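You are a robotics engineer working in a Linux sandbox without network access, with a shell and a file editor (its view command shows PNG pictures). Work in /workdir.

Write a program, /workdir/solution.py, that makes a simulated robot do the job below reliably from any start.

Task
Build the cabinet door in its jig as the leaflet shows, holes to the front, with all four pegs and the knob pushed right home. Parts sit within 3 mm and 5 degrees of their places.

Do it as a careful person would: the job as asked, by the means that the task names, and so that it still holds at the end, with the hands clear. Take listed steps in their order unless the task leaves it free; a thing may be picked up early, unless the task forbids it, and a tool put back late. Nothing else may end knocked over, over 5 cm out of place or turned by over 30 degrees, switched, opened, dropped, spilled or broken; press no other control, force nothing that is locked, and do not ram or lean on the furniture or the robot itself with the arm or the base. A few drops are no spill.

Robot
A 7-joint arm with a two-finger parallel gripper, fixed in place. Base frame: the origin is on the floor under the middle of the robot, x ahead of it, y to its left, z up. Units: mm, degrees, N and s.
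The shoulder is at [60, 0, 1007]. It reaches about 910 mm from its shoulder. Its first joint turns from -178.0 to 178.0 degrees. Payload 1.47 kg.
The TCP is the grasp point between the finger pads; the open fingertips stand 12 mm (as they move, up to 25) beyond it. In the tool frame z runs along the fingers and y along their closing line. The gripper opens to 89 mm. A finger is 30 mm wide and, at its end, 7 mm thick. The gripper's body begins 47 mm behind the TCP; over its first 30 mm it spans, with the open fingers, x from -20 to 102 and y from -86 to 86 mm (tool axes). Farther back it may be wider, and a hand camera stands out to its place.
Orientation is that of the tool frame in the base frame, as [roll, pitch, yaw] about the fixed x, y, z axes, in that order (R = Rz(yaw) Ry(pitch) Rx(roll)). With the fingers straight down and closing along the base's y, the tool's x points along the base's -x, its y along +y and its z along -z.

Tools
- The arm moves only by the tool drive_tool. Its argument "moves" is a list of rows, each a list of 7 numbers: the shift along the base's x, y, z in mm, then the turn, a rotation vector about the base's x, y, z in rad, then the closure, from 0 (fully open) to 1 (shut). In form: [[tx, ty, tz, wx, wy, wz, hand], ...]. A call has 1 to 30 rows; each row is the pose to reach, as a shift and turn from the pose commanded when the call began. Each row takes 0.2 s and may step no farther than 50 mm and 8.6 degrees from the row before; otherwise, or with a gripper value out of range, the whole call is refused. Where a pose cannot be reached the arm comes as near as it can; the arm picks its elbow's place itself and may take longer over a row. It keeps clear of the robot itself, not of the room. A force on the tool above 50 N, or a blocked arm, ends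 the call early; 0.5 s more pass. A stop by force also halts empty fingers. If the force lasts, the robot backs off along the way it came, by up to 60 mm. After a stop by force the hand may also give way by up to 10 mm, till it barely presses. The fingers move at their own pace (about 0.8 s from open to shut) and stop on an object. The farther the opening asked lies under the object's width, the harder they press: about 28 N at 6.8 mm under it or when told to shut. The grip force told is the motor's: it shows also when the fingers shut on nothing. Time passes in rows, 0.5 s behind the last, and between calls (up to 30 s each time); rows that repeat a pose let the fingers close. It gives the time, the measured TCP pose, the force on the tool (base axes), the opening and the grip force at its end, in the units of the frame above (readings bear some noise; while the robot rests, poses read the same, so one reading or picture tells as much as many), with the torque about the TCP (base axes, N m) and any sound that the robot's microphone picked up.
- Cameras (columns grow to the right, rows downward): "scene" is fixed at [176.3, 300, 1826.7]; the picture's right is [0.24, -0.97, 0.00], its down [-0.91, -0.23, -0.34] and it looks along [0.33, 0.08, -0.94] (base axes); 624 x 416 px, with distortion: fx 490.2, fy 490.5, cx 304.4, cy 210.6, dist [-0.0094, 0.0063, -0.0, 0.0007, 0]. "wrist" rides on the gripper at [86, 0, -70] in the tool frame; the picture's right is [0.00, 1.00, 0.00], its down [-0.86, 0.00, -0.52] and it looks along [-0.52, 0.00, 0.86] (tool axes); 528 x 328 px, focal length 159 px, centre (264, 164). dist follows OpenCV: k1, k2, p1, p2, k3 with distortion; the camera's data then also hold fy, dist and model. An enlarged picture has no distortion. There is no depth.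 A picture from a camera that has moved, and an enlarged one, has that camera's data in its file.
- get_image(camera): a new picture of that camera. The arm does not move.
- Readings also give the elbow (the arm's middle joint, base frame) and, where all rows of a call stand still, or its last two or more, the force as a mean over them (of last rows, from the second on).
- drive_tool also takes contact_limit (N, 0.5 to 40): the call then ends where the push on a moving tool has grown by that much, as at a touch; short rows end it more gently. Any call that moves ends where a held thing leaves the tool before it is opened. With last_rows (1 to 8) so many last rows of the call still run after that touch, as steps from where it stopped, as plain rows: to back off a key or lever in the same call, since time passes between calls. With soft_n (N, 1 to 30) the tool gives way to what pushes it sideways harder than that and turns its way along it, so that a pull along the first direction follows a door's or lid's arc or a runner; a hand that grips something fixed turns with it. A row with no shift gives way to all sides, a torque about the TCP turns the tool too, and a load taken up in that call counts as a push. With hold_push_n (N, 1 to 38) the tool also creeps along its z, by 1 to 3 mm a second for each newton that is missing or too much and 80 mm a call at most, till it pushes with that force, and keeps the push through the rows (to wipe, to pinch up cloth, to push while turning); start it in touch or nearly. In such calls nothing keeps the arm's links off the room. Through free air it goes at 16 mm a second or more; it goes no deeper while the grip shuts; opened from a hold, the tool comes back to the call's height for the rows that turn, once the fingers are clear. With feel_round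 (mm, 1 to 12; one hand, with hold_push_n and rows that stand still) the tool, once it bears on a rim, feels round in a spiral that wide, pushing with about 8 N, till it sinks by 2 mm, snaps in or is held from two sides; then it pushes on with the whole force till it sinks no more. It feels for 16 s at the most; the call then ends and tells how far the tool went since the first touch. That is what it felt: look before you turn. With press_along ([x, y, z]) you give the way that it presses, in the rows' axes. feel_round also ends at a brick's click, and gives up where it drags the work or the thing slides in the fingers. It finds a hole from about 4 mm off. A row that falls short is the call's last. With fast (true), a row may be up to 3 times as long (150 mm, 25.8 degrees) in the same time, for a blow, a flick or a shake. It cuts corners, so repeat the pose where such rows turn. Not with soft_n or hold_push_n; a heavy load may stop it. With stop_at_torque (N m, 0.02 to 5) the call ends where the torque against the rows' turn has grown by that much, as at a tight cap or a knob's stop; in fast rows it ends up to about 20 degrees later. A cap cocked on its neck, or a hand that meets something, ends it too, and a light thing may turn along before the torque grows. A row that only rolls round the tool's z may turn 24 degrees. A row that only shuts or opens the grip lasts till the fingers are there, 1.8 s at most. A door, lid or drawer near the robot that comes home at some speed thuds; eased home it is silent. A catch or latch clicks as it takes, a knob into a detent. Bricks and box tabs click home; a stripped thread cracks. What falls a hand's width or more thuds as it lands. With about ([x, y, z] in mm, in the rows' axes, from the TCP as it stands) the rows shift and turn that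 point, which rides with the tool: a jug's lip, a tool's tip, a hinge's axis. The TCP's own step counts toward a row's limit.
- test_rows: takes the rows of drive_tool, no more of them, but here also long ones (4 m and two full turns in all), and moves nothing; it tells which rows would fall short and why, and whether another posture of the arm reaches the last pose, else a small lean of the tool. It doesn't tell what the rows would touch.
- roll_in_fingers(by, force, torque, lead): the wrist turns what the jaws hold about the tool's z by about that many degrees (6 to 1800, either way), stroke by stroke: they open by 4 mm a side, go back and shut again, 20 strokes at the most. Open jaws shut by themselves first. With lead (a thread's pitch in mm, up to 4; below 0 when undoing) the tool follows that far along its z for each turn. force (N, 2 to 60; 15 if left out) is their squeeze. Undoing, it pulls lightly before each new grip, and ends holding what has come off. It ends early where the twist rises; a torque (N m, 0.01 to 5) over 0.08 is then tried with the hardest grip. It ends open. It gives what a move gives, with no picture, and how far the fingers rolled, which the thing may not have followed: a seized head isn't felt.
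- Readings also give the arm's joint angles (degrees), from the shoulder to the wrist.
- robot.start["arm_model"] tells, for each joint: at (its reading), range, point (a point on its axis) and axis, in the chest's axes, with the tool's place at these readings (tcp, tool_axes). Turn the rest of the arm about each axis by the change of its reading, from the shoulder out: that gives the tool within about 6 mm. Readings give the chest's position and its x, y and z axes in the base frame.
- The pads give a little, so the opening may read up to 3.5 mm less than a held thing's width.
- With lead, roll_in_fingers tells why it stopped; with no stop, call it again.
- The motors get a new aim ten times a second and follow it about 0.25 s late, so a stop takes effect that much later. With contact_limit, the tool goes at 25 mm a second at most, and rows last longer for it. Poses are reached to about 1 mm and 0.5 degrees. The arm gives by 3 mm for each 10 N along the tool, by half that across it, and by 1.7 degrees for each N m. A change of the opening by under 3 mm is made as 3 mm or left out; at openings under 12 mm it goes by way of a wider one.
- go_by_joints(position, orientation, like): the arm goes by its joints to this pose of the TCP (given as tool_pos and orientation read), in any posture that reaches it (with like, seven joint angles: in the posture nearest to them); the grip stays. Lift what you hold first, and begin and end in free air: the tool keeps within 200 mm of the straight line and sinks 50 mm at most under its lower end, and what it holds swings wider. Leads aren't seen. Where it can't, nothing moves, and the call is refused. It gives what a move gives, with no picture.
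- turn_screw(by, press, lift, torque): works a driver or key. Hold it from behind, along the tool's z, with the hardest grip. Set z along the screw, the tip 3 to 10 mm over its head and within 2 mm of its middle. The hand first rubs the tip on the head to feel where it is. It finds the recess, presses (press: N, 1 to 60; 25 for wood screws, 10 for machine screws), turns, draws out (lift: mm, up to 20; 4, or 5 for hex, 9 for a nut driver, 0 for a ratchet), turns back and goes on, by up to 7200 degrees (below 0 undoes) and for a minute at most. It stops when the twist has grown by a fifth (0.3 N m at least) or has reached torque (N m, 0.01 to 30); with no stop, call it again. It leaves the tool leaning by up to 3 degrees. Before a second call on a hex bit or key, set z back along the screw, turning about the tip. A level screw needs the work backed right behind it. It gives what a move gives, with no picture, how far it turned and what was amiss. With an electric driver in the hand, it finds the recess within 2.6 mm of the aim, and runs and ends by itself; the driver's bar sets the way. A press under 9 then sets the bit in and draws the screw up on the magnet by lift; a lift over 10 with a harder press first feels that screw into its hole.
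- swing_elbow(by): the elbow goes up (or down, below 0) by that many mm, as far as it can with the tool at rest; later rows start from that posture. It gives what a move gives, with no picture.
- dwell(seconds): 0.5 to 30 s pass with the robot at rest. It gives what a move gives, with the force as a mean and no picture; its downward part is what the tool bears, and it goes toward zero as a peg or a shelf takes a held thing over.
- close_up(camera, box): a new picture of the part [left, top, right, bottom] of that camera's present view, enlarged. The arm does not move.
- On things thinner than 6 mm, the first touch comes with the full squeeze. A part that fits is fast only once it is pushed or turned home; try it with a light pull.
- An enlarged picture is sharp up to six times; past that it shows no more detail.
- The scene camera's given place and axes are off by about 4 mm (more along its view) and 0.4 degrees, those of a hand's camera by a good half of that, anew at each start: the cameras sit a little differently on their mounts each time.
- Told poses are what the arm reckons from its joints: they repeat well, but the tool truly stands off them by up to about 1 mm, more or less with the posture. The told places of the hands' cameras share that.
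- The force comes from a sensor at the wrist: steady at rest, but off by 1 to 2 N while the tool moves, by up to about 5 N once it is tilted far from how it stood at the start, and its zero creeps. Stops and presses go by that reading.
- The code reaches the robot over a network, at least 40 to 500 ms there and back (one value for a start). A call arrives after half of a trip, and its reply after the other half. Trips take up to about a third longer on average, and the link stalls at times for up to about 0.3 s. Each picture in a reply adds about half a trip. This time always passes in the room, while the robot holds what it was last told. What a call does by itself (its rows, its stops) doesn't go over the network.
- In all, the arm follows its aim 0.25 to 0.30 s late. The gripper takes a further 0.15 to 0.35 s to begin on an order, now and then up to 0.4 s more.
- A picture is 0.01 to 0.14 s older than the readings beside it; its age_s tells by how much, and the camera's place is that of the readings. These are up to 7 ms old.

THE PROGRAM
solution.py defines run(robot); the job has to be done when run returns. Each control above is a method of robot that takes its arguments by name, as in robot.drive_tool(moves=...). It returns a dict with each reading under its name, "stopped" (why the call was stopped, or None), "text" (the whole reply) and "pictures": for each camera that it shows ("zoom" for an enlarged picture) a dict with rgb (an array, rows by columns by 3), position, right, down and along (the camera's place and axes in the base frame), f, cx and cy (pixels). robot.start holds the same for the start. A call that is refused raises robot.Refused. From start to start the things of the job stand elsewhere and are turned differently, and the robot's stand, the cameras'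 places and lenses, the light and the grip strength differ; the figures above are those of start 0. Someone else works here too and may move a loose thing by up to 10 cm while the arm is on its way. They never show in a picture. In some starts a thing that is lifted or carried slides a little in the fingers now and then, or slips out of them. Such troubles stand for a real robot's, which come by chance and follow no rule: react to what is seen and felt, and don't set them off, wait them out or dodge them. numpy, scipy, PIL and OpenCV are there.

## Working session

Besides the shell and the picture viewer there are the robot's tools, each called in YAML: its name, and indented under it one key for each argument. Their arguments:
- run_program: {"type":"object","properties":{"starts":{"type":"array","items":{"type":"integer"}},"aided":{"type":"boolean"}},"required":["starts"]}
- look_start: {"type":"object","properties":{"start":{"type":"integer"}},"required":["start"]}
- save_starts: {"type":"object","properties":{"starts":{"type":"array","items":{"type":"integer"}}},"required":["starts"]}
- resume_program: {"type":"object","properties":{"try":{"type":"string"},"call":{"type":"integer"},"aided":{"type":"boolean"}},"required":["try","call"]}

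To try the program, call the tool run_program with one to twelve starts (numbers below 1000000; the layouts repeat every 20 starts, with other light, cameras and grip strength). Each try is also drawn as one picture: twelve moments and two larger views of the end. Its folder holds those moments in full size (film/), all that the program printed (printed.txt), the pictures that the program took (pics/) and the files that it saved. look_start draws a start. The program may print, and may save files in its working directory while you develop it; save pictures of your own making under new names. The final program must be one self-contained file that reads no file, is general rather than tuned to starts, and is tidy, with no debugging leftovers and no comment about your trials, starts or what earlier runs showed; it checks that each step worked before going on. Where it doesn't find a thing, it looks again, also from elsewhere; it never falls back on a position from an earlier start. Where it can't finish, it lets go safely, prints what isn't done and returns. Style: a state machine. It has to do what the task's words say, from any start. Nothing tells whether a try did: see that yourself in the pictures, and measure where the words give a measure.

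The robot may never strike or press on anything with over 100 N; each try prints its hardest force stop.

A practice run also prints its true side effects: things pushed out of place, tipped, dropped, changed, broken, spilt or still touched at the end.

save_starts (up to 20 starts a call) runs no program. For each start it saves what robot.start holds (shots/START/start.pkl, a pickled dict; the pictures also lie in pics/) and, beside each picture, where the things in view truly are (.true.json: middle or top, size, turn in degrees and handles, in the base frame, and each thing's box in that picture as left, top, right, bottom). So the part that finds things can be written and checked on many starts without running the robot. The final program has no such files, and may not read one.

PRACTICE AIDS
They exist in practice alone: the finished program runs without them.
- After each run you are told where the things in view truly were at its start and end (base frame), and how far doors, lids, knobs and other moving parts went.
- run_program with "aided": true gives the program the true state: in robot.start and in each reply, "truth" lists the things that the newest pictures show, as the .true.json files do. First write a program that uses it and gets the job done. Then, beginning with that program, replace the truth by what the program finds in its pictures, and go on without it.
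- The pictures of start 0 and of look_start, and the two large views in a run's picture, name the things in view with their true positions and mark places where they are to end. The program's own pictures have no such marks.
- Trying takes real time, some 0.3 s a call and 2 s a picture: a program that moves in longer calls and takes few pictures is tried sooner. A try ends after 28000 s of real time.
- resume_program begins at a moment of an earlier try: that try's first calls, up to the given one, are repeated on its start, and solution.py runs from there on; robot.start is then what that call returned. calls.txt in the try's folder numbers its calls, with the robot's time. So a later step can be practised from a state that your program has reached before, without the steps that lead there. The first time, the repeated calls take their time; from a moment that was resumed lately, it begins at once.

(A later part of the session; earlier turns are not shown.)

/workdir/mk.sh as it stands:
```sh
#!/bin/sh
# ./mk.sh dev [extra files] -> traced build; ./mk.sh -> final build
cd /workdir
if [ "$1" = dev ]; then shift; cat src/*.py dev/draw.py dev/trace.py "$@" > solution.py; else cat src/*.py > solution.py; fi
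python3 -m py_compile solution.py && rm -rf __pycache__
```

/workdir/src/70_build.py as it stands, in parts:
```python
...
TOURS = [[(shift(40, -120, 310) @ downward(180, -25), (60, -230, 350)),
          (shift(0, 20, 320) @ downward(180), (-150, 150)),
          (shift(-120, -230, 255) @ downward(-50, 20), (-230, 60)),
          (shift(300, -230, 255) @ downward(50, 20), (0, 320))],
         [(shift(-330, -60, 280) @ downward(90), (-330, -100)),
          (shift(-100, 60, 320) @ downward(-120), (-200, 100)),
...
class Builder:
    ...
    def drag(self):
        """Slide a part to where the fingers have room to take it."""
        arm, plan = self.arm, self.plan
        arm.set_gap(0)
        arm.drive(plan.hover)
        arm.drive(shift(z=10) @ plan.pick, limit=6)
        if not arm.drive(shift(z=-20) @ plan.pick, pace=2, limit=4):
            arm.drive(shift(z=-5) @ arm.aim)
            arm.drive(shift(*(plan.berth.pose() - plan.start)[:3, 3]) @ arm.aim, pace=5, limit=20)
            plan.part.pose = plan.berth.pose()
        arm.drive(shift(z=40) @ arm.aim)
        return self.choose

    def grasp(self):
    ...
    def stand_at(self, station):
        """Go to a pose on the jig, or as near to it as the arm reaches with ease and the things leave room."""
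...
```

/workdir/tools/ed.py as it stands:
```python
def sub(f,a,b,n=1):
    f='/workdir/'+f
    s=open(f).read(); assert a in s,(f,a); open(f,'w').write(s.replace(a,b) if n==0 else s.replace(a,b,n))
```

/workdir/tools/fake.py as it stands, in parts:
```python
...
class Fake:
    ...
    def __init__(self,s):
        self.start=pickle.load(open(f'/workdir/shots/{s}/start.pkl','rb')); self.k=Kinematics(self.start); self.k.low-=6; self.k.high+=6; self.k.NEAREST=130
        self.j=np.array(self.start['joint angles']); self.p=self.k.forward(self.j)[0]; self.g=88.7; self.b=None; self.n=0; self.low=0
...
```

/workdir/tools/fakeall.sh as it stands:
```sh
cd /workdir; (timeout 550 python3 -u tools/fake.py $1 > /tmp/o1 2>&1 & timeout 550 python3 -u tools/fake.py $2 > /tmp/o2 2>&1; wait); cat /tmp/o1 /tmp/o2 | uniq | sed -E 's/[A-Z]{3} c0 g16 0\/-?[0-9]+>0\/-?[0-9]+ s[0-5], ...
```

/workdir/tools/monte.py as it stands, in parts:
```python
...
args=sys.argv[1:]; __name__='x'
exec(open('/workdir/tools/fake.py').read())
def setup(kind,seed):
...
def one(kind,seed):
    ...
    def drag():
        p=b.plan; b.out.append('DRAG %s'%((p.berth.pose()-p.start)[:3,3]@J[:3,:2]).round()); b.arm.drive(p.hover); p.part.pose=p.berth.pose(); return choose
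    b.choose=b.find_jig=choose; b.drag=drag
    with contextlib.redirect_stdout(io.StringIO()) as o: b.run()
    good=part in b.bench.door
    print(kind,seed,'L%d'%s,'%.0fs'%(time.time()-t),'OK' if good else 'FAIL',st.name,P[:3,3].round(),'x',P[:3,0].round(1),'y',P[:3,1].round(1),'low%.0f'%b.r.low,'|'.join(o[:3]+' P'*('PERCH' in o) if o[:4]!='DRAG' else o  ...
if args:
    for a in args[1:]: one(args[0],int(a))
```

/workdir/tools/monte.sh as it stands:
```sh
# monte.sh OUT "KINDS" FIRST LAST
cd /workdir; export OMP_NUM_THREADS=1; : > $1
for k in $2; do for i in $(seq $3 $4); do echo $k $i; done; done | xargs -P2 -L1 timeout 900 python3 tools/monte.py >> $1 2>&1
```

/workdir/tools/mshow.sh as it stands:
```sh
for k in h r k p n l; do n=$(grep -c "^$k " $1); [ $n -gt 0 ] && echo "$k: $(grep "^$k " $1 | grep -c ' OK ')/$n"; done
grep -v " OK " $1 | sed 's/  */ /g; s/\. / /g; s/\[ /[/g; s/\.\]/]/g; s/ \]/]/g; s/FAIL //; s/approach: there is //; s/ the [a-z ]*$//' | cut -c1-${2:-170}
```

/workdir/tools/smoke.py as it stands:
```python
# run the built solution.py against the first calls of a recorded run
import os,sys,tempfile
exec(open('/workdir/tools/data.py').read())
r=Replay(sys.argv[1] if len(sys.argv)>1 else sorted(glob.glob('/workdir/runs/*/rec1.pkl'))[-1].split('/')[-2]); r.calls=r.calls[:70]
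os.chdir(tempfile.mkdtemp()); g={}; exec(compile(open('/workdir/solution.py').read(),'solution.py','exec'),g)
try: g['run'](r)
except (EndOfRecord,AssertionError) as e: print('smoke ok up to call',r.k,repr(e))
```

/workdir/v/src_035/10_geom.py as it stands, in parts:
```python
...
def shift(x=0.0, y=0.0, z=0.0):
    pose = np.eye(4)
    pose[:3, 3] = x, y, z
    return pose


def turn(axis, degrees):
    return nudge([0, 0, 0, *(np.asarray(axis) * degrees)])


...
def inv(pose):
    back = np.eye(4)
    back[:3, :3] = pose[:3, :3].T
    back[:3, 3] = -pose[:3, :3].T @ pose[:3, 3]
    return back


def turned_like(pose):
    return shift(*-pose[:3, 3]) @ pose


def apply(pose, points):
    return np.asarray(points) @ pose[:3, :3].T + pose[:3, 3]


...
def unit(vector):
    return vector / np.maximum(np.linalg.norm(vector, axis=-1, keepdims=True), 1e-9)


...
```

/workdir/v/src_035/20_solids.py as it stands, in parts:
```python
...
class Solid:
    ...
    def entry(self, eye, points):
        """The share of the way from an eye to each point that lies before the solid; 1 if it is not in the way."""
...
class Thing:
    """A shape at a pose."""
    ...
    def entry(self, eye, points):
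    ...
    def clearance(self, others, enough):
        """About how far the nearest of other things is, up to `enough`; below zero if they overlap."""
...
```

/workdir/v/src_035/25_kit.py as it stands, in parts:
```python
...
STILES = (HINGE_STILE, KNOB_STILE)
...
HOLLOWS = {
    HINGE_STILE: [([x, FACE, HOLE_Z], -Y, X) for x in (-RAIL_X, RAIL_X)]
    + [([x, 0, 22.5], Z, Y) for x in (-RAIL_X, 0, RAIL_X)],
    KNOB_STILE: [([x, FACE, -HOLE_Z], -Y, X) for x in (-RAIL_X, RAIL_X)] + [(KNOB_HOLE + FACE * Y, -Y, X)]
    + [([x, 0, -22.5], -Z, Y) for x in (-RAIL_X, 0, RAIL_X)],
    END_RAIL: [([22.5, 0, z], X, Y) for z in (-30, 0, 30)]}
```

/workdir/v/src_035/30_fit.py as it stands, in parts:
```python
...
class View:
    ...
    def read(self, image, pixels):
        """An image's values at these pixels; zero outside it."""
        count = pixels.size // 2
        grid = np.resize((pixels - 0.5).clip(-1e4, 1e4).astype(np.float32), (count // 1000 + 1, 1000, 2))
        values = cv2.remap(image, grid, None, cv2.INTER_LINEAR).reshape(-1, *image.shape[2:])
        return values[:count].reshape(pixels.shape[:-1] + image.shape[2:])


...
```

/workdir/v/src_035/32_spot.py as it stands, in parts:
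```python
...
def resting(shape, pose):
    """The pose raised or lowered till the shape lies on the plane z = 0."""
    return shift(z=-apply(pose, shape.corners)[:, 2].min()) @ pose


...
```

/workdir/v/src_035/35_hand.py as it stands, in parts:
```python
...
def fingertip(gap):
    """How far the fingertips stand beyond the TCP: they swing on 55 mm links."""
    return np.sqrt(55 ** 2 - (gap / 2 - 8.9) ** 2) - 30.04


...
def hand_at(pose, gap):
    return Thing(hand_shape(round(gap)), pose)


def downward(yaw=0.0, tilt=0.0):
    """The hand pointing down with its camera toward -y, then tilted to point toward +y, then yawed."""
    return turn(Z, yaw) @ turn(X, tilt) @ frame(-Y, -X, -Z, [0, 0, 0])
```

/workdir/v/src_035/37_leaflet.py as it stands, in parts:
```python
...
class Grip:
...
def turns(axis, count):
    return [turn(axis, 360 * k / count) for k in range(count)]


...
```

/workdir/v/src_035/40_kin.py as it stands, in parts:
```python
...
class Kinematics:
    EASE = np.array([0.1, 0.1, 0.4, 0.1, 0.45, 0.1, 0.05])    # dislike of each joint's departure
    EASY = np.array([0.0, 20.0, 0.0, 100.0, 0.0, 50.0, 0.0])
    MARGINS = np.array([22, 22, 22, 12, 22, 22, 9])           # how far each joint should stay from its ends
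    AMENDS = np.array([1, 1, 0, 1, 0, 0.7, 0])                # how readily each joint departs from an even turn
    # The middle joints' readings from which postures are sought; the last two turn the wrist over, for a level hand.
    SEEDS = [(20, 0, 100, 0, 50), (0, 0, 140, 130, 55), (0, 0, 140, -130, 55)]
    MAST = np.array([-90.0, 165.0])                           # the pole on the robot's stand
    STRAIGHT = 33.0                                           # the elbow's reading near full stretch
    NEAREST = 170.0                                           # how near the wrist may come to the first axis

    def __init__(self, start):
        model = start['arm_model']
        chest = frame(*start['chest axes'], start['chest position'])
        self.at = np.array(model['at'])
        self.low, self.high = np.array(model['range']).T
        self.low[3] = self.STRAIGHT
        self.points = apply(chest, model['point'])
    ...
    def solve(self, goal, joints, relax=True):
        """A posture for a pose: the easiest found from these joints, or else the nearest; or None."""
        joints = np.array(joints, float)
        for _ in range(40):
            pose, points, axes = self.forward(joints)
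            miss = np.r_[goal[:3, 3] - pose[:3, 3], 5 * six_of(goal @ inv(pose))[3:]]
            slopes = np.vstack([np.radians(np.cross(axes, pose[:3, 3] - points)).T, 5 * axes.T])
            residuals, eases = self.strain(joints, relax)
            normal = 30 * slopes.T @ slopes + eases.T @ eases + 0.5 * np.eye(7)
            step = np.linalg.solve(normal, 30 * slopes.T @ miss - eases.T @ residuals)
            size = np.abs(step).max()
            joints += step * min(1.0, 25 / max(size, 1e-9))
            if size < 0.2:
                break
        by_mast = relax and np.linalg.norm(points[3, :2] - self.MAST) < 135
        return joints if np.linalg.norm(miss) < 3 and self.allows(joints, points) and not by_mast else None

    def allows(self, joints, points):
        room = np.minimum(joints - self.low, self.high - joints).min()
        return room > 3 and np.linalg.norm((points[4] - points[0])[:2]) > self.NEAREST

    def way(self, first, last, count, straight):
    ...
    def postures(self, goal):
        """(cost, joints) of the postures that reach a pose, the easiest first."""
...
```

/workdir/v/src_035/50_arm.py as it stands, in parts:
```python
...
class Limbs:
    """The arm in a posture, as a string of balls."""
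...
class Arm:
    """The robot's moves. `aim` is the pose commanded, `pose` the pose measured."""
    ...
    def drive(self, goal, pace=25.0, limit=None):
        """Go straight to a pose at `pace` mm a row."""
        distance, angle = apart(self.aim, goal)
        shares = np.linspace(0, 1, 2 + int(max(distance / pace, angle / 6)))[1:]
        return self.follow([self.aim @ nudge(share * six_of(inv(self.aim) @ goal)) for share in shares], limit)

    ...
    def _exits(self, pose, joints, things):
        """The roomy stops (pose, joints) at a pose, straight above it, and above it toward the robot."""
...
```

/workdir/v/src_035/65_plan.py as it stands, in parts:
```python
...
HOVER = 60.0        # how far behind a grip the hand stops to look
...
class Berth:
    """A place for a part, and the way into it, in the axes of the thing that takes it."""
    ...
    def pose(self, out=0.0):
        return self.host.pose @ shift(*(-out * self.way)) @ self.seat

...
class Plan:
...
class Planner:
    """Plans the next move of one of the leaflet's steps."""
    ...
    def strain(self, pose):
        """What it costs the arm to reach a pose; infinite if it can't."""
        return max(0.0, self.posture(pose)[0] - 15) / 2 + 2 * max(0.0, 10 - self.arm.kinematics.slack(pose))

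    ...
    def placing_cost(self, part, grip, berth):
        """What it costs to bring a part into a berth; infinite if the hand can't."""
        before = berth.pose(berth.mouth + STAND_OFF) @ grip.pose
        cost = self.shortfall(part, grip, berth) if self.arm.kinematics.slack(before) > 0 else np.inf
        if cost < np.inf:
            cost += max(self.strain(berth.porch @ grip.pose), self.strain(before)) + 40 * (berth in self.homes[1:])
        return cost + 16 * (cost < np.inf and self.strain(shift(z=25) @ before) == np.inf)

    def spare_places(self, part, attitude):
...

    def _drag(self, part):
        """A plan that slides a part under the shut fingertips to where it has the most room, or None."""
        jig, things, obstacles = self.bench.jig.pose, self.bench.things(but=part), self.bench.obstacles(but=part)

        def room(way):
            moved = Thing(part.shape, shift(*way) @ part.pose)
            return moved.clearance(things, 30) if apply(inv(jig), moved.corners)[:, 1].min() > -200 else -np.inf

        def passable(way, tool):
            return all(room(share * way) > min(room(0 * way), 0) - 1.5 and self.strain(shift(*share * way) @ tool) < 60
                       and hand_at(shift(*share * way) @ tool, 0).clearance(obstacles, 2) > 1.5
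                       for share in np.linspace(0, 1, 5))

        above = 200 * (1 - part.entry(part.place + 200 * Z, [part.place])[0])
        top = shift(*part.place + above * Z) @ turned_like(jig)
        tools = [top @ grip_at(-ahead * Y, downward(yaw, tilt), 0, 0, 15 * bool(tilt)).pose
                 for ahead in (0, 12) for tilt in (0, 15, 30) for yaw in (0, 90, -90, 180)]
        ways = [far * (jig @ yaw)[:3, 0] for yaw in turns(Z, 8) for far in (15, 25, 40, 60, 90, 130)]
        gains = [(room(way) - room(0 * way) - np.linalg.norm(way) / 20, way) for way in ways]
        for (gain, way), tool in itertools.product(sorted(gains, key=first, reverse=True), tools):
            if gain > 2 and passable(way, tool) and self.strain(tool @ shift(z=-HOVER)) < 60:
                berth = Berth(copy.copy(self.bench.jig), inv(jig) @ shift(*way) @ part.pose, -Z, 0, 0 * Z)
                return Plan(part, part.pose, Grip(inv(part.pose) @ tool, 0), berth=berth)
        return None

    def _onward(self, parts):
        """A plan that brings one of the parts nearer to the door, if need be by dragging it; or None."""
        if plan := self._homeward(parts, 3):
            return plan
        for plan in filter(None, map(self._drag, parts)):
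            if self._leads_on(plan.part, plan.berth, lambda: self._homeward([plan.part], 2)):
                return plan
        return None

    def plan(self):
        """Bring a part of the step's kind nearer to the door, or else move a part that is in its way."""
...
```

```bash
cd /workdir; pkill xargs; pkill -f monte.py; python3 - <<'E'
exec(open('tools/ed.py').read())
s=open('src/65_plan.py').read()
a=s.index('    def _drag(self, part):'); b=s.index('    def _onward(self, parts):')
new='''    def _drag(self, part):
        """A plan that slides a part under the shut fingertips to where it has the most room, or None.

        A stile that stands top down is dragged across instead, which topples it."""
        jig, things, obstacles = self.bench.jig.pose, self.bench.things(but=part), self.bench.obstacles(but=part)

        def room(way):
            moved = Thing(part.shape, shift(*way) @ part.pose)
            return moved.clearance(things, 30) - max(0, -200 - apply(inv(jig), moved.corners)[:, 1].min()) * 3

        def free(tool):
            return hand_at(tool, 0).clearance(obstacles, 2) > 1.5 and self.strain(tool) < 60

        def passable(way, tool):
            return all(room(share * way) > min(room(0 * way), 0) - 1.5 and free(shift(*share * way) @ tool)
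                       for share in np.linspace(0, 1, 5))

        above = 200 * (1 - part.entry(part.place + 200 * Z, [part.place])[0])
        top = shift(*part.place + above * Z) @ turned_like(jig)
        tools = [top @ on_fingertips(downward(yaw, tilt) @ turn(Z, roll)) for roll in (0, 90, -90)
                 for tilt in (0, 15, 30, 42) for yaw in (0, 90, -90, 180) if tilt or not roll]
        tools = [tool for tool in tools if free(tool) and free(tool @ shift(z=-HOVER))]
        ways = [far * (jig @ yaw)[:3, 0] for yaw in turns(Z, 8) for far in (15, 25, 40, 60, 90, 130)]
        gains = [(room(way) - room(0 * way) - np.linalg.norm(way) / 20, way) for way in ways]
        if part.shape in STILES and part.pose[2, 2] < -0.9:
            gains = [(np.inf, np.copysign(30, -120 - apply(inv(jig), part.place)[1]) * jig[:3, 1])]
        for (gain, way), tool in itertools.product(sorted(gains, key=first, reverse=True), tools):
            if gain > 2 and passable(way, tool):
                berth = Berth(copy.copy(self.bench.jig), inv(jig) @ shift(*way) @ part.pose, -Z, 0, 0 * Z)
                return Plan(part, part.pose, Grip(inv(part.pose) @ tool, 0), berth=berth)
        return None

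'''
open('src/65_plan.py','w').write(s[:a]+new+s[b:])
s=open('src/35_hand.py').read()
open('src/35_hand.py','w').write(s+'''def on_fingertips(attitude):
    """The shut hand in an attitude, with the lowest edge of its fingertips on the origin."""
    return attitude @ shift(*np.sign(attitude[2, :2].round(3)) * [15, 7], -fingertip(0))


''')
sub('src/70_build.py','''        arm.drive(shift(z=40) @ arm.aim)
        return self.choose
''','''        arm.drive(shift(z=10) @ arm.aim @ shift(z=-30))
        return self.look_around if plan.part.shape in HOLLOWS else self.choose
''')
sub('tools/monte.py',"p.part.pose=p.berth.pose(); return choose\n","""p.part.pose=p.berth.pose()
        w=unit((p.berth.pose()-p.start)[:3,3])@J[:3,1]
        if p.part.shape in STILES and abs(p.part.pose[2,2])>.9 and abs(w)>.6: p.part.pose=p.part.pose@turn(X,-90*np.sign(w*(p.part.pose[:3,0]@J[:3,0])))
        low=shift(z=740)@resting(p.part.shape,p.part.pose)
        if Thing(p.part.shape,low).clearance(b.bench.things(but=p.part),1)>-1: p.part.pose=low
        return choose
    def look_around():
        b.out.append('LOOK'); b.stand_at(TOURS[0][0][0]); b.stand_at(TOURS[0][-1][0]); return choose
    b.look_around=look_around
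    def recover(): return Builder.recover(b)
    b.recover=recover
""")
E
cat > tools/msome.sh <<'E'
# msome.sh OUT k1 k2 .. (like p8 n3)
cd /workdir; export OMP_NUM_THREADS=1; o=$1; shift; : > $o
for c in "$@"; do echo $c | sed 's/^./& /'; done | xargs -P2 -L1 timeout ${T:-200} python3 tools/monte.py >> $o 2>&1
sed 's/  */ /g; s/\. / /g; s/\[ /[/g; s/\.\]/]/g; s/ \]/]/g; s/approach: there is //; s/ the [a-z ]*$//; s/ x \[.*\] low/ low/' $o | cut -c1-170
E
timeout 570 sh tools/msome.sh /tmp/ms p8 p46 p51 p54 p67 p71 p74 n8 k1 k2 k12 k15 h7
```

```text
p 46 L6 18s FAIL upper right peg [17 -19 44] low0 LOO|LOO|LOO|LOO|LOO|LOO|LOO|LOO no way to grip
p 8 L19 25s OK upper right peg [-182 -33 4] low-140 DRAG [0 -25]|PEG P|LOO|PEG OOR [12.6 3.81 52.19 131.84 -5.86 27.92 -176.14]
p 51 L16 15s FAIL upper right peg [141 -25 44] low0 LOO|LOO|LOO|LOO|LOO|LOO|LOO|LOO no way to grip
p 54 L9 13s OK upper right peg [-92 -75 4] low-140 LOO|PEG P|PEG OOR [52.6 1.72 -3.83 125.54 -1 53.21 -172.94]
p 67 L10 6s FAIL upper right peg [-23 -60 4] low-140 PEG P|LOO|LOO|LOO|LOO|LOO|LOO|LOO|LOO|LOO|LOO|LOO|LOO|LOO|LOO|LOO|LOO|LOO no free way
p 74 L1 5s OK upper right peg [18 -56 4] low-140 DRAG [0 -40]|PEG P|PEG 
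p 71 L12 8s FAIL upper right peg [332 -16 4] low0 LOO|LOO|LOO|LOO|LOO|LOO|LOO|LOO no way to grip
n 8 L10 12s FAIL knob [265 -136 42] low-136 KNO P|LOO|LOO|LOO|LOO|LOO|LOO|LOO|LOO|LOO|LOO|LOO|LOO|LOO|LOO|LOO|LOO|LOO no free way
k 1 L17 37s OK knob stile [2 -109 22] low-139 DRAG [-0 -30]|KNO 
k 2 L10 59s OK knob stile [-10 -77 22] low-110 DRAG [-0 -30]|KNO|LOO|KNO fit:
k 12 L8 38s OK knob stile [-23 -167 22] low-140 DRAG [0 30]|KNO P|KNO 
k 15 L4 34s OK knob stile [-14 -193 22] low-163 DRAG [0 30]|KNO P|KNO 
h 7 L15 154s OK hinge stile [-23 -108 22] low-109 DRAG [0 -30]|DRAG [28 28]|HIN P|HIN 
```

```bash
cd /workdir; cat > /tmp/d.py <<'E'
import sys; A=sys.argv[1:]; sys.argv=sys.argv[:1]
exec(open('/workdir/tools/monte.py').read())
_r=Arm._route; cnt=[0]
def route(self,goal,things):
    try: return _r(self,goal,things)
    except NoWay as e:
        cnt[0]+=1
        if cnt[0]<3:
            J=things[0].pose
            print('NOWAY',e,'from',apply(inv(J),self.aim[:3,3]).round(),self.joints.round(),'gap',self.gap,'to',(inv(J)@goal)[:3,2:].T.round(1).ravel(),'ups',len(self._exits(self.aim,self.joints,things)),[(round(c),j.round(),len(self._exits(goal,j,things))) for c,j in self.kinematics.postures(goal)],'limbs',Limbs(self.kinematics,self.joints).clearance(things,30),file=sys.stderr)
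        raise
Arm._route=route
one(A[0],int(A[1]))
E
export OMP_NUM_THREADS=1; python3 /tmp/d.py p 67 2>&1 | cut -c1-300 | head -2; python3 /tmp/d.py n 8 2>&1 | cut -c1-300 | head -2
```

```text
NOWAY there is no free way from [ 195. -208.   86.] [-51.  21.  -8. 172. -53. -64. -11.] gap 24.0 to [   0.     0.4   -0.9  195.  -190.4   97.5] ups 0 [(19, array([  4., -18., -31., 167.,  18.,   6., 135.]), 8), (43, array([  31.,  -32.,  -75.,  163.,  -60.,   15., -169.]), 8)] limbs 30.0
NOWAY there is no free way from [ 195. -208.   86.] [-51.  21.  -8. 172. -53. -64. -11.] gap 24.0 to [   0.     0.4   -0.9   40.  -120.   310. ] ups 0 [(7, array([  0., -33.,   1., 142.,   0.,  46.,   1.]), 8)] limbs 30.0
NOWAY there is no free way from [ 100. -163.   74.] [   7.   13.  -27.  176.  -22.  -54. -176.] gap 44.0 to [   0.     0.1   -1.   100.  -122.8   89. ] ups 0 [(6, array([ -5.,  -3.,  -2., 149.,   2.,  25.,  -9.]), 4)] limbs 30.0
NOWAY there is no free way from [ 100. -163.   74.] [   7.   13.  -27.  176.  -22.  -54. -176.] gap 44.0 to [   0.     0.4   -0.9   40.  -120.   310. ] ups 0 [(7, array([  0., -33.,   1., 142.,   0.,  46.,   1.]), 8)] limbs 30.0
```

```bash
cd /workdir; python3 - <<'E'
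exec(open('tools/ed.py').read())
sub('src/40_kin.py','''        return joints if np.linalg.norm(miss) < 3 and self.allows(joints, points) and not by_mast else None

    def allows(self, joints, points):
        room = np.minimum(joints - self.low, self.high - joints).min()
        return room > 3 and np.linalg.norm((points[4] - points[0])[:2]) > self.NEAREST
''','''        return joints if np.linalg.norm(miss) < 3 and self.allows(joints, points, relax) and not by_mast else None

    def allows(self, joints, points, with_ease=True):
        room = np.minimum(joints - self.low, self.high - joints).min()
        return room > 3 and np.linalg.norm((points[4] - points[0])[:2]) > self.NEAREST + 50 * with_ease
''')
sub('src/40_kin.py',"NEAREST = 170.0 ","NEAREST = 120.0 ")
sub('tools/fake.py',"self.k.NEAREST=130","self.k.NEAREST=110")
sub('src/65_plan.py','''        return cost + 16 * (cost < np.inf and self.strain(shift(z=25) @ before) == np.inf)
''','''        beyond = [shift(z=25) @ before] + [before @ shift(z=-HOVER)] * (not berth.final)
        return cost + 16 * sum(cost < np.inf and self.strain(pose) == np.inf for pose in beyond)
''')
E
cat > /tmp/d2.py <<'E'
import sys; A=sys.argv[1:]; sys.argv=sys.argv[:1]
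exec(open('/workdir/tools/monte.py').read())
b,st,part,J,s=setup(A[0],int(A[1])); P=Planner(b.arm,b.bench,st); obstacles=b.bench.obstacles(but=part)
top=shift(*part.place+4*Z)@turned_like(J)
for roll in (0,90,-90):
    print(roll,[(tilt,round(hand_at(t,0).clearance(obstacles,5),1),float(np.round(P.strain(t))),float(np.round(P.strain(t@shift(z=-60))))) for tilt in (0,15,30,42) for t in [top@on_fingertips(downward(0,tilt)@turn(Z,roll))]])
E
timeout 500 sh tools/msome.sh /tmp/ms p67 n8; export OMP_NUM_THREADS=1; python3 /tmp/d2.py p 46 | sed 's/np.float64//g';  python3 /tmp/d2.py p 51 | sed 's/np.float64//g'
```

```text
p 67 L10 6s OK upper right peg [-23 -60 4] low-140 PEG P|PEG 
n 8 L10 14s OK knob [265 -136 42] low-136 KNO P|KNO 
0 [(0, (-5.8), 1.0, 4.0), (15, (-3.4), 0.0, inf), (30, (-3.4), 1.0, 0.0), (42, (-3.1), 2.0, 5.0)]
90 [(0, (-24.4), 0.0, 0.0), (15, (-21.5), 0.0, 0.0), (30, (-7.7), 0.0, 0.0), (42, (-0.7), 0.0, 0.0)]
-90 [(0, (-24.4), 0.0, 0.0), (15, (-21.5), 0.0, 0.0), (30, (-7.7), 0.0, 0.0), (42, (-0.7), 0.0, 0.0)]
0 [(0, (-20.1), 0.0, 0.0), (15, (-3.0), 0.0, 0.0), (30, (-3.5), 0.0, 0.0), (42, (-3.5), 0.0, 1.0)]
90 [(0, (-21.3), 0.0, 0.0), (15, (-4.9), 0.0, 0.0), (30, (-3.3), 0.0, 0.0), (42, (-3.5), 0.0, 0.0)]
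-90 [(0, (-21.3), 0.0, 0.0), (15, (-4.9), 0.0, 0.0), (30, (-3.3), 0.0, 0.0), (42, (-3.5), 0.0, 0.0)]
```

```bash
cd /workdir; python3 - <<'E'
exec(open('tools/ed.py').read())
sub('src/65_plan.py','''        above = 200 * (1 - part.entry(part.place + 200 * Z, [part.place])[0])
        top = shift(*part.place + above * Z) @ turned_like(jig)
        tools = [top @ on_fingertips(downward(yaw, tilt) @ turn(Z, roll)) for roll in (0, 90, -90)
                 for tilt in (0, 15, 30, 42) for yaw in (0, 90, -90, 180) if tilt or not roll]
''','''        tops = [shift(*point + 200 * Z * (1 - share)) @ turned_like(jig)
                for point in (part.place, part.place - 12 * jig[:3, 1])
                if (share := part.entry(point + 200 * Z, [point])[0]) < 1]
        tools = [top @ on_fingertips(downward(yaw, tilt) @ turn(Z, roll)) for tilt in (0, 15, 30, 42, 55)
                 for top in tops for roll in (0, 90, -90) for yaw in (0, 90, -90, 180) if tilt or not roll]
''')
E
(sh tools/monte.sh /tmp/mo "p n r" 80 119; sh tools/monte.sh /tmp/mo2 "k h" 40 63; echo done) > /tmp/mo.done 2>&1 &
sleep 570
```

```text
(no output)
```

```bash
cd /workdir; for i in $(seq 57); do grep -q done /tmp/mo.done && break; sleep 10; done; sh tools/mshow.sh /tmp/mo | sed 's/\(LOO|\)\+/L../'
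```

```text
r: 39/40
p: 39/40
n: 40/40
p 119 L2 12s upper right peg [175 -24 4] x [-0.9 0.3 0] y [-0.3 -0.9 0] low0 L..LOO no way to grip
r 102 L18 5s middle rail [-322 -134 22] x [-0 0 1] y [-0.8 -0.6 0] low-134 MID P|L..LOO OOR [91.97 68.65 
```

```bash
cd /workdir; for i in $(seq 57); do grep -q done /tmp/mo.done && break; sleep 10; done; sh tools/mshow.sh /tmp/mo2 | sed 's/\(LOO|\)\+/L../'
```

```text
h: 20/21
k: 24/24
h 59 L17 432s hinge stile [-23 -92 22] x [1 -0.1 0] y [-0.1 -1 0] low0 DRAG [0 -30]|DRAG [-0 25]|L..LOO no way to grip
```

```bash
cd /workdir; pkill xargs; pkill -f monte.py; OMP_NUM_THREADS=1 sh tools/fakeall.sh "0 2" "10 6" | cut -c1-260; OMP_NUM_THREADS=1 python3 tools/smoke.py 028_start148 | tail -1; ./mk.sh dev dev/fault.py
```

```text
0 39s rows 1228 y-166 END c27 g16 18/180^>18/180^ s0,0 | PAN c12 g16 32/0v>32/180v s0,0 | PAN c4 g16 8/0^>8/0^ s0,0 | KNO c8 g16 60/0^>30/90v s8,2
2 20s rows 1286 y-148 PAN c3 g16 0/180>0/-180 s0,0 | KNO c15 g16 72/116^>9/0v PERCH s5,0 | KNO c4 g16 0/0>18/90v s0,0
10 12s rows 1175 y-163 HIN c13 g16 0/-180>0/-180 s0,0 | PAN c2 g16 8/-180^>8/-180^ s0,0 | KNO c4 g16 0/7>18/90v s0,0
6 12s rows 1199 y-170 PAN c3 g16 0/180>0/-180 s0,0 | PEG c16 g5 25/82v>25/90v s2,0 | KNO c34 g10 14/-74>18/90v s0,0
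smoke ok up to call 70 EndOfRecord()
```

run_program:
  starts: [316,317,318,319,321,322,323,325,330]
  aided: true

```text
start 316: the program ran to its end; ended at 497 s after 225 calls; force stops 0; side effects: none; picture: runs/039_start316/film.png
truly, at the start (base frame, mm): hinge stile middle [414.0, 409.0, 762.0], turned -48.0 degrees; knob stile middle [339.0, 367.0, 762.0], turned -47.0 degrees; end rail middle [212.0, 559.0, 829.0], turned -45.0 degrees; middle rail middle [269.0, 615.0, 829.0], turned -45.0 degrees; end rail middle [325.0, 672.0, 829.0], turned 135.0 degrees; door panel middle [636.0, 269.0, 808.0], turned -45.0 degrees; door panel middle [686.0, 318.0, 808.0], turned -45.0 degrees; square peg middle [519.0, 246.0, 766.0], turned -48.0 degrees; square peg middle [543.0, 225.0, 766.0], turned -46.0 degrees; square peg middle [576.0, 194.0, 766.0], turned -41.0 degrees; square peg middle [612.0, 159.0, 766.0], turned -45.0 degrees; wooden knob middle [683.0, 85.0, 751.0], turned -176.0 degrees
truly, at the end (base frame, mm): hinge stile middle [485.0, 484.0, 802.0], turned -45.0 degrees; knob stile middle [339.0, 367.0, 762.0], turned -47.0 degrees; end rail middle [394.0, 575.0, 880.0], turned -45.0 degrees; middle rail middle [371.0, 518.0, 823.0], turned -44.0 degrees; end rail middle [325.0, 672.0, 829.0], turned 135.0 degrees; door panel middle [636.0, 269.0, 808.0], turned -45.0 degrees; door panel middle [686.0, 318.0, 808.0], turned -45.0 degrees; square peg middle [519.0, 246.0, 766.0], turned -48.0 degrees; square peg middle [543.0, 225.0, 766.0], turned -46.0 degrees; square peg middle [576.0, 194.0, 766.0], turned -41.0 degrees; square peg middle [612.0, 159.0, 766.0], turned -45.0 degrees; wooden knob middle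 [683.0, 85.0, 751.0], turned -176.0 degrees
carry: own release
carry: own release
Not done: middle rail, right rail, left panel, right panel, knob stile, lower left peg, lower right peg, upper left peg, upper right peg, knob

start 317: the program ran to its end; ended at 1291 s after 659 calls; force stops 0; side effects: none; picture: runs/039_start317/film.png
truly, at the start (base frame, mm): hinge stile middle [412.0, 447.0, 762.0], turned -50.0 degrees; knob stile middle [387.0, 373.0, 762.0], turned -52.0 degrees; end rail middle [212.0, 559.0, 829.0], turned -45.0 degrees; middle rail middle [269.0, 615.0, 829.0], turned -45.0 degrees; end rail middle [325.0, 672.0, 829.0], turned 135.0 degrees; door panel middle [636.0, 269.0, 808.0], turned -45.0 degrees; door panel middle [686.0, 318.0, 808.0], turned -45.0 degrees; square peg middle [530.0, 240.0, 766.0], turned -54.0 degrees; square peg middle [555.0, 216.0, 766.0], turned -45.0 degrees; square peg middle [583.0, 187.0, 766.0], turned -45.0 degrees; square peg middle [610.0, 160.0, 766.0], turned -60.0 degrees; wooden knob middle [660.0, 82.0, 751.0], turned -2.0 degrees
truly, at the end (base frame, mm): hinge stile middle [484.0, 484.0, 802.0], turned -45.0 degrees; knob stile middle [484.0, 485.0, 957.0], turned -45.0 degrees; end rail middle [574.0, 394.0, 880.0], turned 135.0 degrees; middle rail middle [484.0, 484.0, 880.0], turned -45.0 degrees; end rail middle [394.0, 575.0, 880.0], turned -45.0 degrees; door panel middle [529.0, 438.0, 879.0], turned -45.0 degrees; door panel middle [439.0, 529.0, 879.0], turned 135.0 degrees; square peg middle [386.0, 567.0, 810.0], turned -45.0 degrees; square peg middle [567.0, 387.0, 950.0], turned -135.0 degrees; square peg middle [567.0, 386.0, 810.0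], turned -45.0 degrees; square peg middle [386.0, 567.0, 950.0], turned 135.0 degrees; wooden knob middle [521.0, 422.0, 961.0], turned -45.0 degrees
carry: own release
release: a pose is out of reach
carry: own release
carry: own release
carry: own release
The door is built.

start 318: the program ran to its end; ended at 1328 s after 711 calls; force stops 0; side effects: none; picture: runs/039_start318/film.png
truly, at the start (base frame, mm): hinge stile middle [369.0, 409.0, 762.0], turned -54.0 degrees; knob stile middle [342.0, 302.0, 762.0], turned -50.0 degrees; end rail middle [177.0, 523.0, 829.0], turned -45.0 degrees; middle rail middle [233.0, 580.0, 829.0], turned -45.0 degrees; end rail middle [290.0, 636.0, 829.0], turned 135.0 degrees; door panel middle [601.0, 233.0, 808.0], turned -45.0 degrees; door panel middle [650.0, 283.0, 808.0], turned -45.0 degrees; square peg middle [491.0, 209.0, 766.0], turned -45.0 degrees; square peg middle [524.0, 177.0, 766.0], turned -41.0 degrees; square peg middle [557.0, 139.0, 766.0], turned -48.0 degrees; square peg middle [576.0, 124.0, 766.0], turned -45.0 degrees; wooden knob middle [671.0, 35.0, 751.0], turned -91.0 degrees
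truly, at the end (base frame, mm): hinge stile middle [448.0, 449.0, 802.0], turned -45.0 degrees; knob stile middle [448.0, 449.0, 957.0], turned -45.0 degrees; end rail middle [538.0, 359.0, 880.0], turned 135.0 degrees; middle rail middle [448.0, 449.0, 880.0], turned -45.0 degrees; end rail middle [358.0, 540.0, 880.0], turned -45.0 degrees; door panel middle [403.0, 495.0, 879.0], turned -45.0 degrees; door panel middle [493.0, 404.0, 879.0], turned -45.0 degrees; square peg middle [531.0, 352.0, 950.0], turned -45.0 degrees; square peg middle [351.0, 532.0, 810.0], turned 135.0 degrees; square peg middle [531.0, 351.0, 810.0], turned -46.0 degrees; square peg middle [350.0, 532.0, 950.0], turned -45.0 degrees; wooden knob middle [485.0, 387.0, 961.0], turned 135.0 degrees
carry: own release
carry: own release
carry: own release
carry: own release
The door is built.

start 319: the program ran to its end; ended at 1305 s after 741 calls; force stops 0; side effects: none; picture: runs/039_start319/film.png
truly, at the start (base frame, mm): hinge stile middle [398.0, 295.0, 762.0], turned -41.0 degrees; knob stile middle [308.0, 257.0, 762.0], turned -49.0 degrees; end rail middle [177.0, 453.0, 829.0], turned -45.0 degrees; middle rail middle [233.0, 509.0, 829.0], turned -45.0 degrees; end rail middle [290.0, 566.0, 829.0], turned 135.0 degrees; door panel middle [601.0, 163.0, 808.0], turned -45.0 degrees; door panel middle [650.0, 212.0, 808.0], turned -45.0 degrees; square peg middle [496.0, 138.0, 766.0], turned -46.0 degrees; square peg middle [515.0, 113.0, 766.0], turned -49.0 degrees; square peg middle [550.0, 83.0, 766.0], turned -49.0 degrees; square peg middle [576.0, 53.0, 766.0], turned -45.0 degrees; wooden knob middle [671.0, -24.0, 751.0], turned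 121.0 degrees
truly, at the end (base frame, mm): hinge stile middle [448.0, 378.0, 802.0], turned -45.0 degrees; knob stile middle [448.0, 379.0, 957.0], turned -45.0 degrees; end rail middle [539.0, 288.0, 880.0], turned 135.0 degrees; middle rail middle [448.0, 379.0, 880.0], turned -45.0 degrees; end rail middle [358.0, 469.0, 880.0], turned -45.0 degrees; door panel middle [493.0, 334.0, 879.0], turned 135.0 degrees; door panel middle [402.0, 424.0, 879.0], turned -45.0 degrees; square peg middle [351.0, 461.0, 950.0], turned -45.0 degrees; square peg middle [531.0, 281.0, 950.0], turned 135.0 degrees; square peg middle [350.0, 461.0, 810.0], turned 135.0 degrees; square peg middle [531.0, 281.0, 810.0], turned -45.0 degrees; wooden knob middle [485.0, 316.0, 961.0], turned 138.0 degrees
carry: own release
carry: own release
carry: own release
carry: own release
The door is built.

start 321: the program ran to its end; ended at 1140 s after 661 calls; force stops 0; side effects: none; picture: runs/039_start321/film.png
truly, at the start (base frame, mm): hinge stile middle [439.0, 244.0, 762.0], turned -46.0 degrees; knob stile middle [407.0, 179.0, 762.0], turned -46.0 degrees; end rail middle [247.0, 382.0, 829.0], turned -45.0 degrees; middle rail middle [304.0, 438.0, 829.0], turned -45.0 degrees; end rail middle [361.0, 495.0, 829.0], turned 135.0 degrees; door panel middle [672.0, 92.0, 808.0], turned -45.0 degrees; door panel middle [721.0, 142.0, 808.0], turned -45.0 degrees; square peg middle [561.0, 69.0, 766.0], turned -40.0 degrees; square peg middle [590.0, 39.0, 766.0], turned -45.0 degrees; square peg middle [619.0, 11.0, 766.0], turned -45.0 degrees; square peg middle [647.0, -18.0, 766.0], turned -45.0 degrees; wooden knob middle [739.0, -82.0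, 760.0], turned -42.0 degrees
truly, at the end (base frame, mm): hinge stile middle [520.0, 307.0, 802.0], turned -45.0 degrees; knob stile middle [520.0, 307.0, 957.0], turned -45.0 degrees; end rail middle [430.0, 397.0, 880.0], turned -45.0 degrees; middle rail middle [520.0, 307.0, 880.0], turned -45.0 degrees; end rail middle [610.0, 216.0, 880.0], turned 135.0 degrees; door panel middle [566.0, 261.0, 879.0], turned -45.0 degrees; door panel middle [474.0, 352.0, 879.0], turned -45.0 degrees; square peg middle [603.0, 209.0, 810.0], turned -45.0 degrees; square peg middle [422.0, 390.0, 810.0], turned 135.0 degrees; square peg middle [603.0, 209.0, 950.0], turned 85.0 degrees; square peg middle [422.0, 389.0, 950.0], turned -45.0 degrees; wooden knob middle [557.0, 244.0, 961.0], turned -45.0 degrees
carry: own release
carry: drive_tool was refused: row 10 steps farther than a row can; nothing moved
carry: own release
carry: own release
The door is built.

start 322: the program ran to its end; ended at 1095 s after 591 calls; force stops 0; side effects: none; picture: runs/039_start322/film.png
truly, at the start (base frame, mm): hinge stile middle [380.0, 268.0, 762.0], turned -47.0 degrees; knob stile middle [296.0, 252.0, 762.0], turned -46.0 degrees; end rail middle [141.0, 417.0, 829.0], turned -45.0 degrees; middle rail middle [198.0, 474.0, 829.0], turned -45.0 degrees; end rail middle [255.0, 530.0, 829.0], turned 135.0 degrees; door panel middle [566.0, 127.0, 808.0], turned -45.0 degrees; door panel middle [615.0, 177.0, 808.0], turned -45.0 degrees; square peg middle [462.0, 100.0, 766.0], turned -52.0 degrees; square peg middle [489.0, 69.0, 766.0], turned -40.0 degrees; square peg middle [517.0, 37.0, 766.0], turned -40.0 degrees; square peg middle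 [541.0, 23.0, 766.0], turned -47.0 degrees; wooden knob middle [614.0, -63.0, 760.0], turned -64.0 degrees
truly, at the end (base frame, mm): hinge stile middle [413.0, 343.0, 802.0], turned -45.0 degrees; knob stile middle [413.0, 343.0, 957.0], turned -45.0 degrees; end rail middle [323.0, 433.0, 880.0], turned -45.0 degrees; middle rail middle [413.0, 343.0, 880.0], turned -45.0 degrees; end rail middle [503.0, 253.0, 880.0], turned 135.0 degrees; door panel middle [458.0, 297.0, 879.0], turned 135.0 degrees; door panel middle [367.0, 389.0, 879.0], turned -45.0 degrees; square peg middle [315.0, 426.0, 950.0], turned -45.0 degrees; square peg middle [315.0, 426.0, 810.0], turned 135.0 degrees; square peg middle [495.0, 246.0, 810.0], turned -45.0 degrees; square peg middle [496.0, 246.0, 950.0], turned -45.0 degrees; wooden knob middle [450.0, 281.0, 961.0], turned -45.0 degrees
carry: own release
carry: own release
carry: own release
carry: own release
The door is built.

start 323: the program ran to its end; ended at 912 s after 421 calls; force stops 0; side effects: none; picture: runs/039_start323/film.png
truly, at the start (base frame, mm): hinge stile middle [433.0, 281.0, 762.0], turned -42.0 degrees; knob stile middle [371.0, 244.0, 762.0], turned -45.0 degrees; end rail middle [212.0, 417.0, 829.0], turned -45.0 degrees; middle rail middle [269.0, 474.0, 829.0], turned -45.0 degrees; end rail middle [325.0, 530.0, 829.0], turned 135.0 degrees; door panel middle [636.0, 127.0, 808.0], turned -45.0 degrees; door panel middle [686.0, 177.0, 808.0], turned -45.0 degrees; square peg middle [526.0, 104.0, 766.0], turned -39.0 degrees; square peg middle [566.0, 61.0, 766.0], turned -46.0 degrees; square peg middle [583.0, 46.0, 766.0], turned -45.0 degrees; square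 peg middle [612.0, 18.0, 766.0], turned -45.0 degrees; wooden knob middle [649.0, -20.0, 772.0], turned -45.0 degrees
truly, at the end (base frame, mm): hinge stile middle [484.0, 343.0, 802.0], turned -45.0 degrees; knob stile middle [369.0, 243.0, 762.0], turned -45.0 degrees; end rail middle [574.0, 254.0, 880.0], turned 135.0 degrees; middle rail middle [484.0, 343.0, 880.0], turned -45.0 degrees; end rail middle [394.0, 433.0, 880.0], turned -45.0 degrees; door panel middle [468.0, 229.0, 743.0], turned 43.0 degrees; door panel middle [438.0, 389.0, 879.0], turned -45.0 degrees; square peg middle [526.0, 104.0, 766.0], turned -39.0 degrees; square peg middle [566.0, 61.0, 766.0], turned -46.0 degrees; square peg middle [583.0, 46.0, 766.0], turned -45.0 degrees; square peg middle [612.0, 18.0, 766.0], turned -45.0 degrees; wooden knob middle [649.0, -20.0, 772.0], turned -45.0 degrees
carry: own release
carry: the part has left the fingers
carry: own release
approach: there is no way to grip the right panel
approach: there is no way to grip the right panel
approach: there is no way to grip the right panel
approach: there is no way to grip the right panel
approach: there is no way to grip the right panel
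approach: there is no way to grip the right panel
approach: there is no way to grip the right panel
approach: there is no way to grip the right panel
approach: there is no way to grip the right panel
Not done: right panel, knob stile, lower left peg, lower right peg, upper left peg, upper right peg, knob

start 325: the program ran to its end; ended at 1415 s after 708 calls; force stops 0; side effects: none; picture: runs/039_start325/film.png
truly, at the start (base frame, mm): hinge stile middle [355.0, 280.0, 762.0], turned -51.0 degrees; knob stile middle [304.0, 226.0, 762.0], turned -44.0 degrees; end rail middle [141.0, 417.0, 829.0], turned -45.0 degrees; middle rail middle [198.0, 474.0, 829.0], turned -45.0 degrees; end rail middle [254.0, 530.0, 829.0], turned 135.0 degrees; door panel middle [566.0, 127.0, 808.0], turned -45.0 degrees; door panel middle [615.0, 177.0, 808.0], turned -45.0 degrees; square peg middle [456.0, 103.0, 766.0], turned -45.0 degrees; square peg middle [489.0, 69.0, 766.0], turned -47.0 degrees; square peg middle [510.0, 46.0, 766.0], turned -46.0 degrees; square peg middle [549.0, 14.0, 766.0], turned -43.0 degrees; wooden knob middle [612.0, -81.0, 751.0], turned 140.0 degrees
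truly, at the end (base frame, mm): hinge stile middle [413.0, 343.0, 802.0], turned -45.0 degrees; knob stile middle [413.0, 343.0, 957.0], turned -45.0 degrees; end rail middle [323.0, 433.0, 880.0], turned -45.0 degrees; middle rail middle [413.0, 343.0, 880.0], turned -45.0 degrees; end rail middle [503.0, 253.0, 880.0], turned 135.0 degrees; door panel middle [367.0, 389.0, 879.0], turned -45.0 degrees; door panel middle [458.0, 298.0, 879.0], turned 135.0 degrees; square peg middle [496.0, 246.0, 950.0], turned -45.0 degrees; square peg middle [315.0, 426.0, 950.0], turned -44.0 degrees; square peg middle [496.0, 245.0, 810.0], turned -45.0 degrees; square peg middle [315.0, 426.0, 810.0], turned 135.0 degrees; wooden knob middle [450.0, 281.0, 961.0], turned -45.0 degrees
carry: own release
carry: own release
carry: there is no free way
carry: own release
fit: a pose is out of reach
carry: own release
The door is built.

start 330: the program ran to its end; ended at 1294 s after 713 calls; force stops 0; side effects: none; picture: runs/039_start330/film.png
truly, at the start (base frame, mm): hinge stile middle [519.0, 43.0, 762.0], turned -90.0 degrees; knob stile middle [422.0, 65.0, 762.0], turned -92.0 degrees; end rail middle [445.0, 295.0, 829.0], turned -90.0 degrees; middle rail middle [525.0, 295.0, 829.0], turned -90.0 degrees; end rail middle [605.0, 295.0, 829.0], turned 90.0 degrees; door panel middle [540.0, -210.0, 808.0], turned -90.0 degrees; door panel middle [610.0, -210.0, 808.0], turned -90.0 degrees; square peg middle [444.0, -139.0, 766.0], turned -90.0 degrees; square peg middle [447.0, -175.0, 766.0], turned -94.0 degrees; square peg middle [444.0, -211.0, 766.0], turned -99.0 degrees; square peg middle [441.0, -281.0, 766.0], turned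 -91.0 degrees; wooden knob middle [439.0, -394.0, 751.0], turned 8.0 degrees
truly, at the end (base frame, mm): hinge stile middle [585.0, 50.0, 802.0], turned -90.0 degrees; knob stile middle [585.0, 50.0, 957.0], turned -90.0 degrees; end rail middle [585.0, 177.0, 880.0], turned -90.0 degrees; middle rail middle [585.0, 50.0, 880.0], turned -90.0 degrees; end rail middle [585.0, -78.0, 880.0], turned 90.0 degrees; door panel middle [584.0, -14.0, 879.0], turned -90.0 degrees; door panel middle [584.0, 113.0, 879.0], turned -90.0 degrees; square peg middle [574.0, 177.0, 810.0], turned -90.0 degrees; square peg middle [574.0, 177.0, 950.0], turned 90.0 degrees; square peg middle [574.0, -78.0, 810.0], turned -90.0 degrees; square peg middle [574.0, -78.0, 950.0], turned -4.0 degrees; wooden knob middle [567.0, -20.0, 961.0], turned -90.0 degrees
carry: own release
carry: own release
carry: own release
grasp: the fingers met something
carry: own release
The door is built.
```

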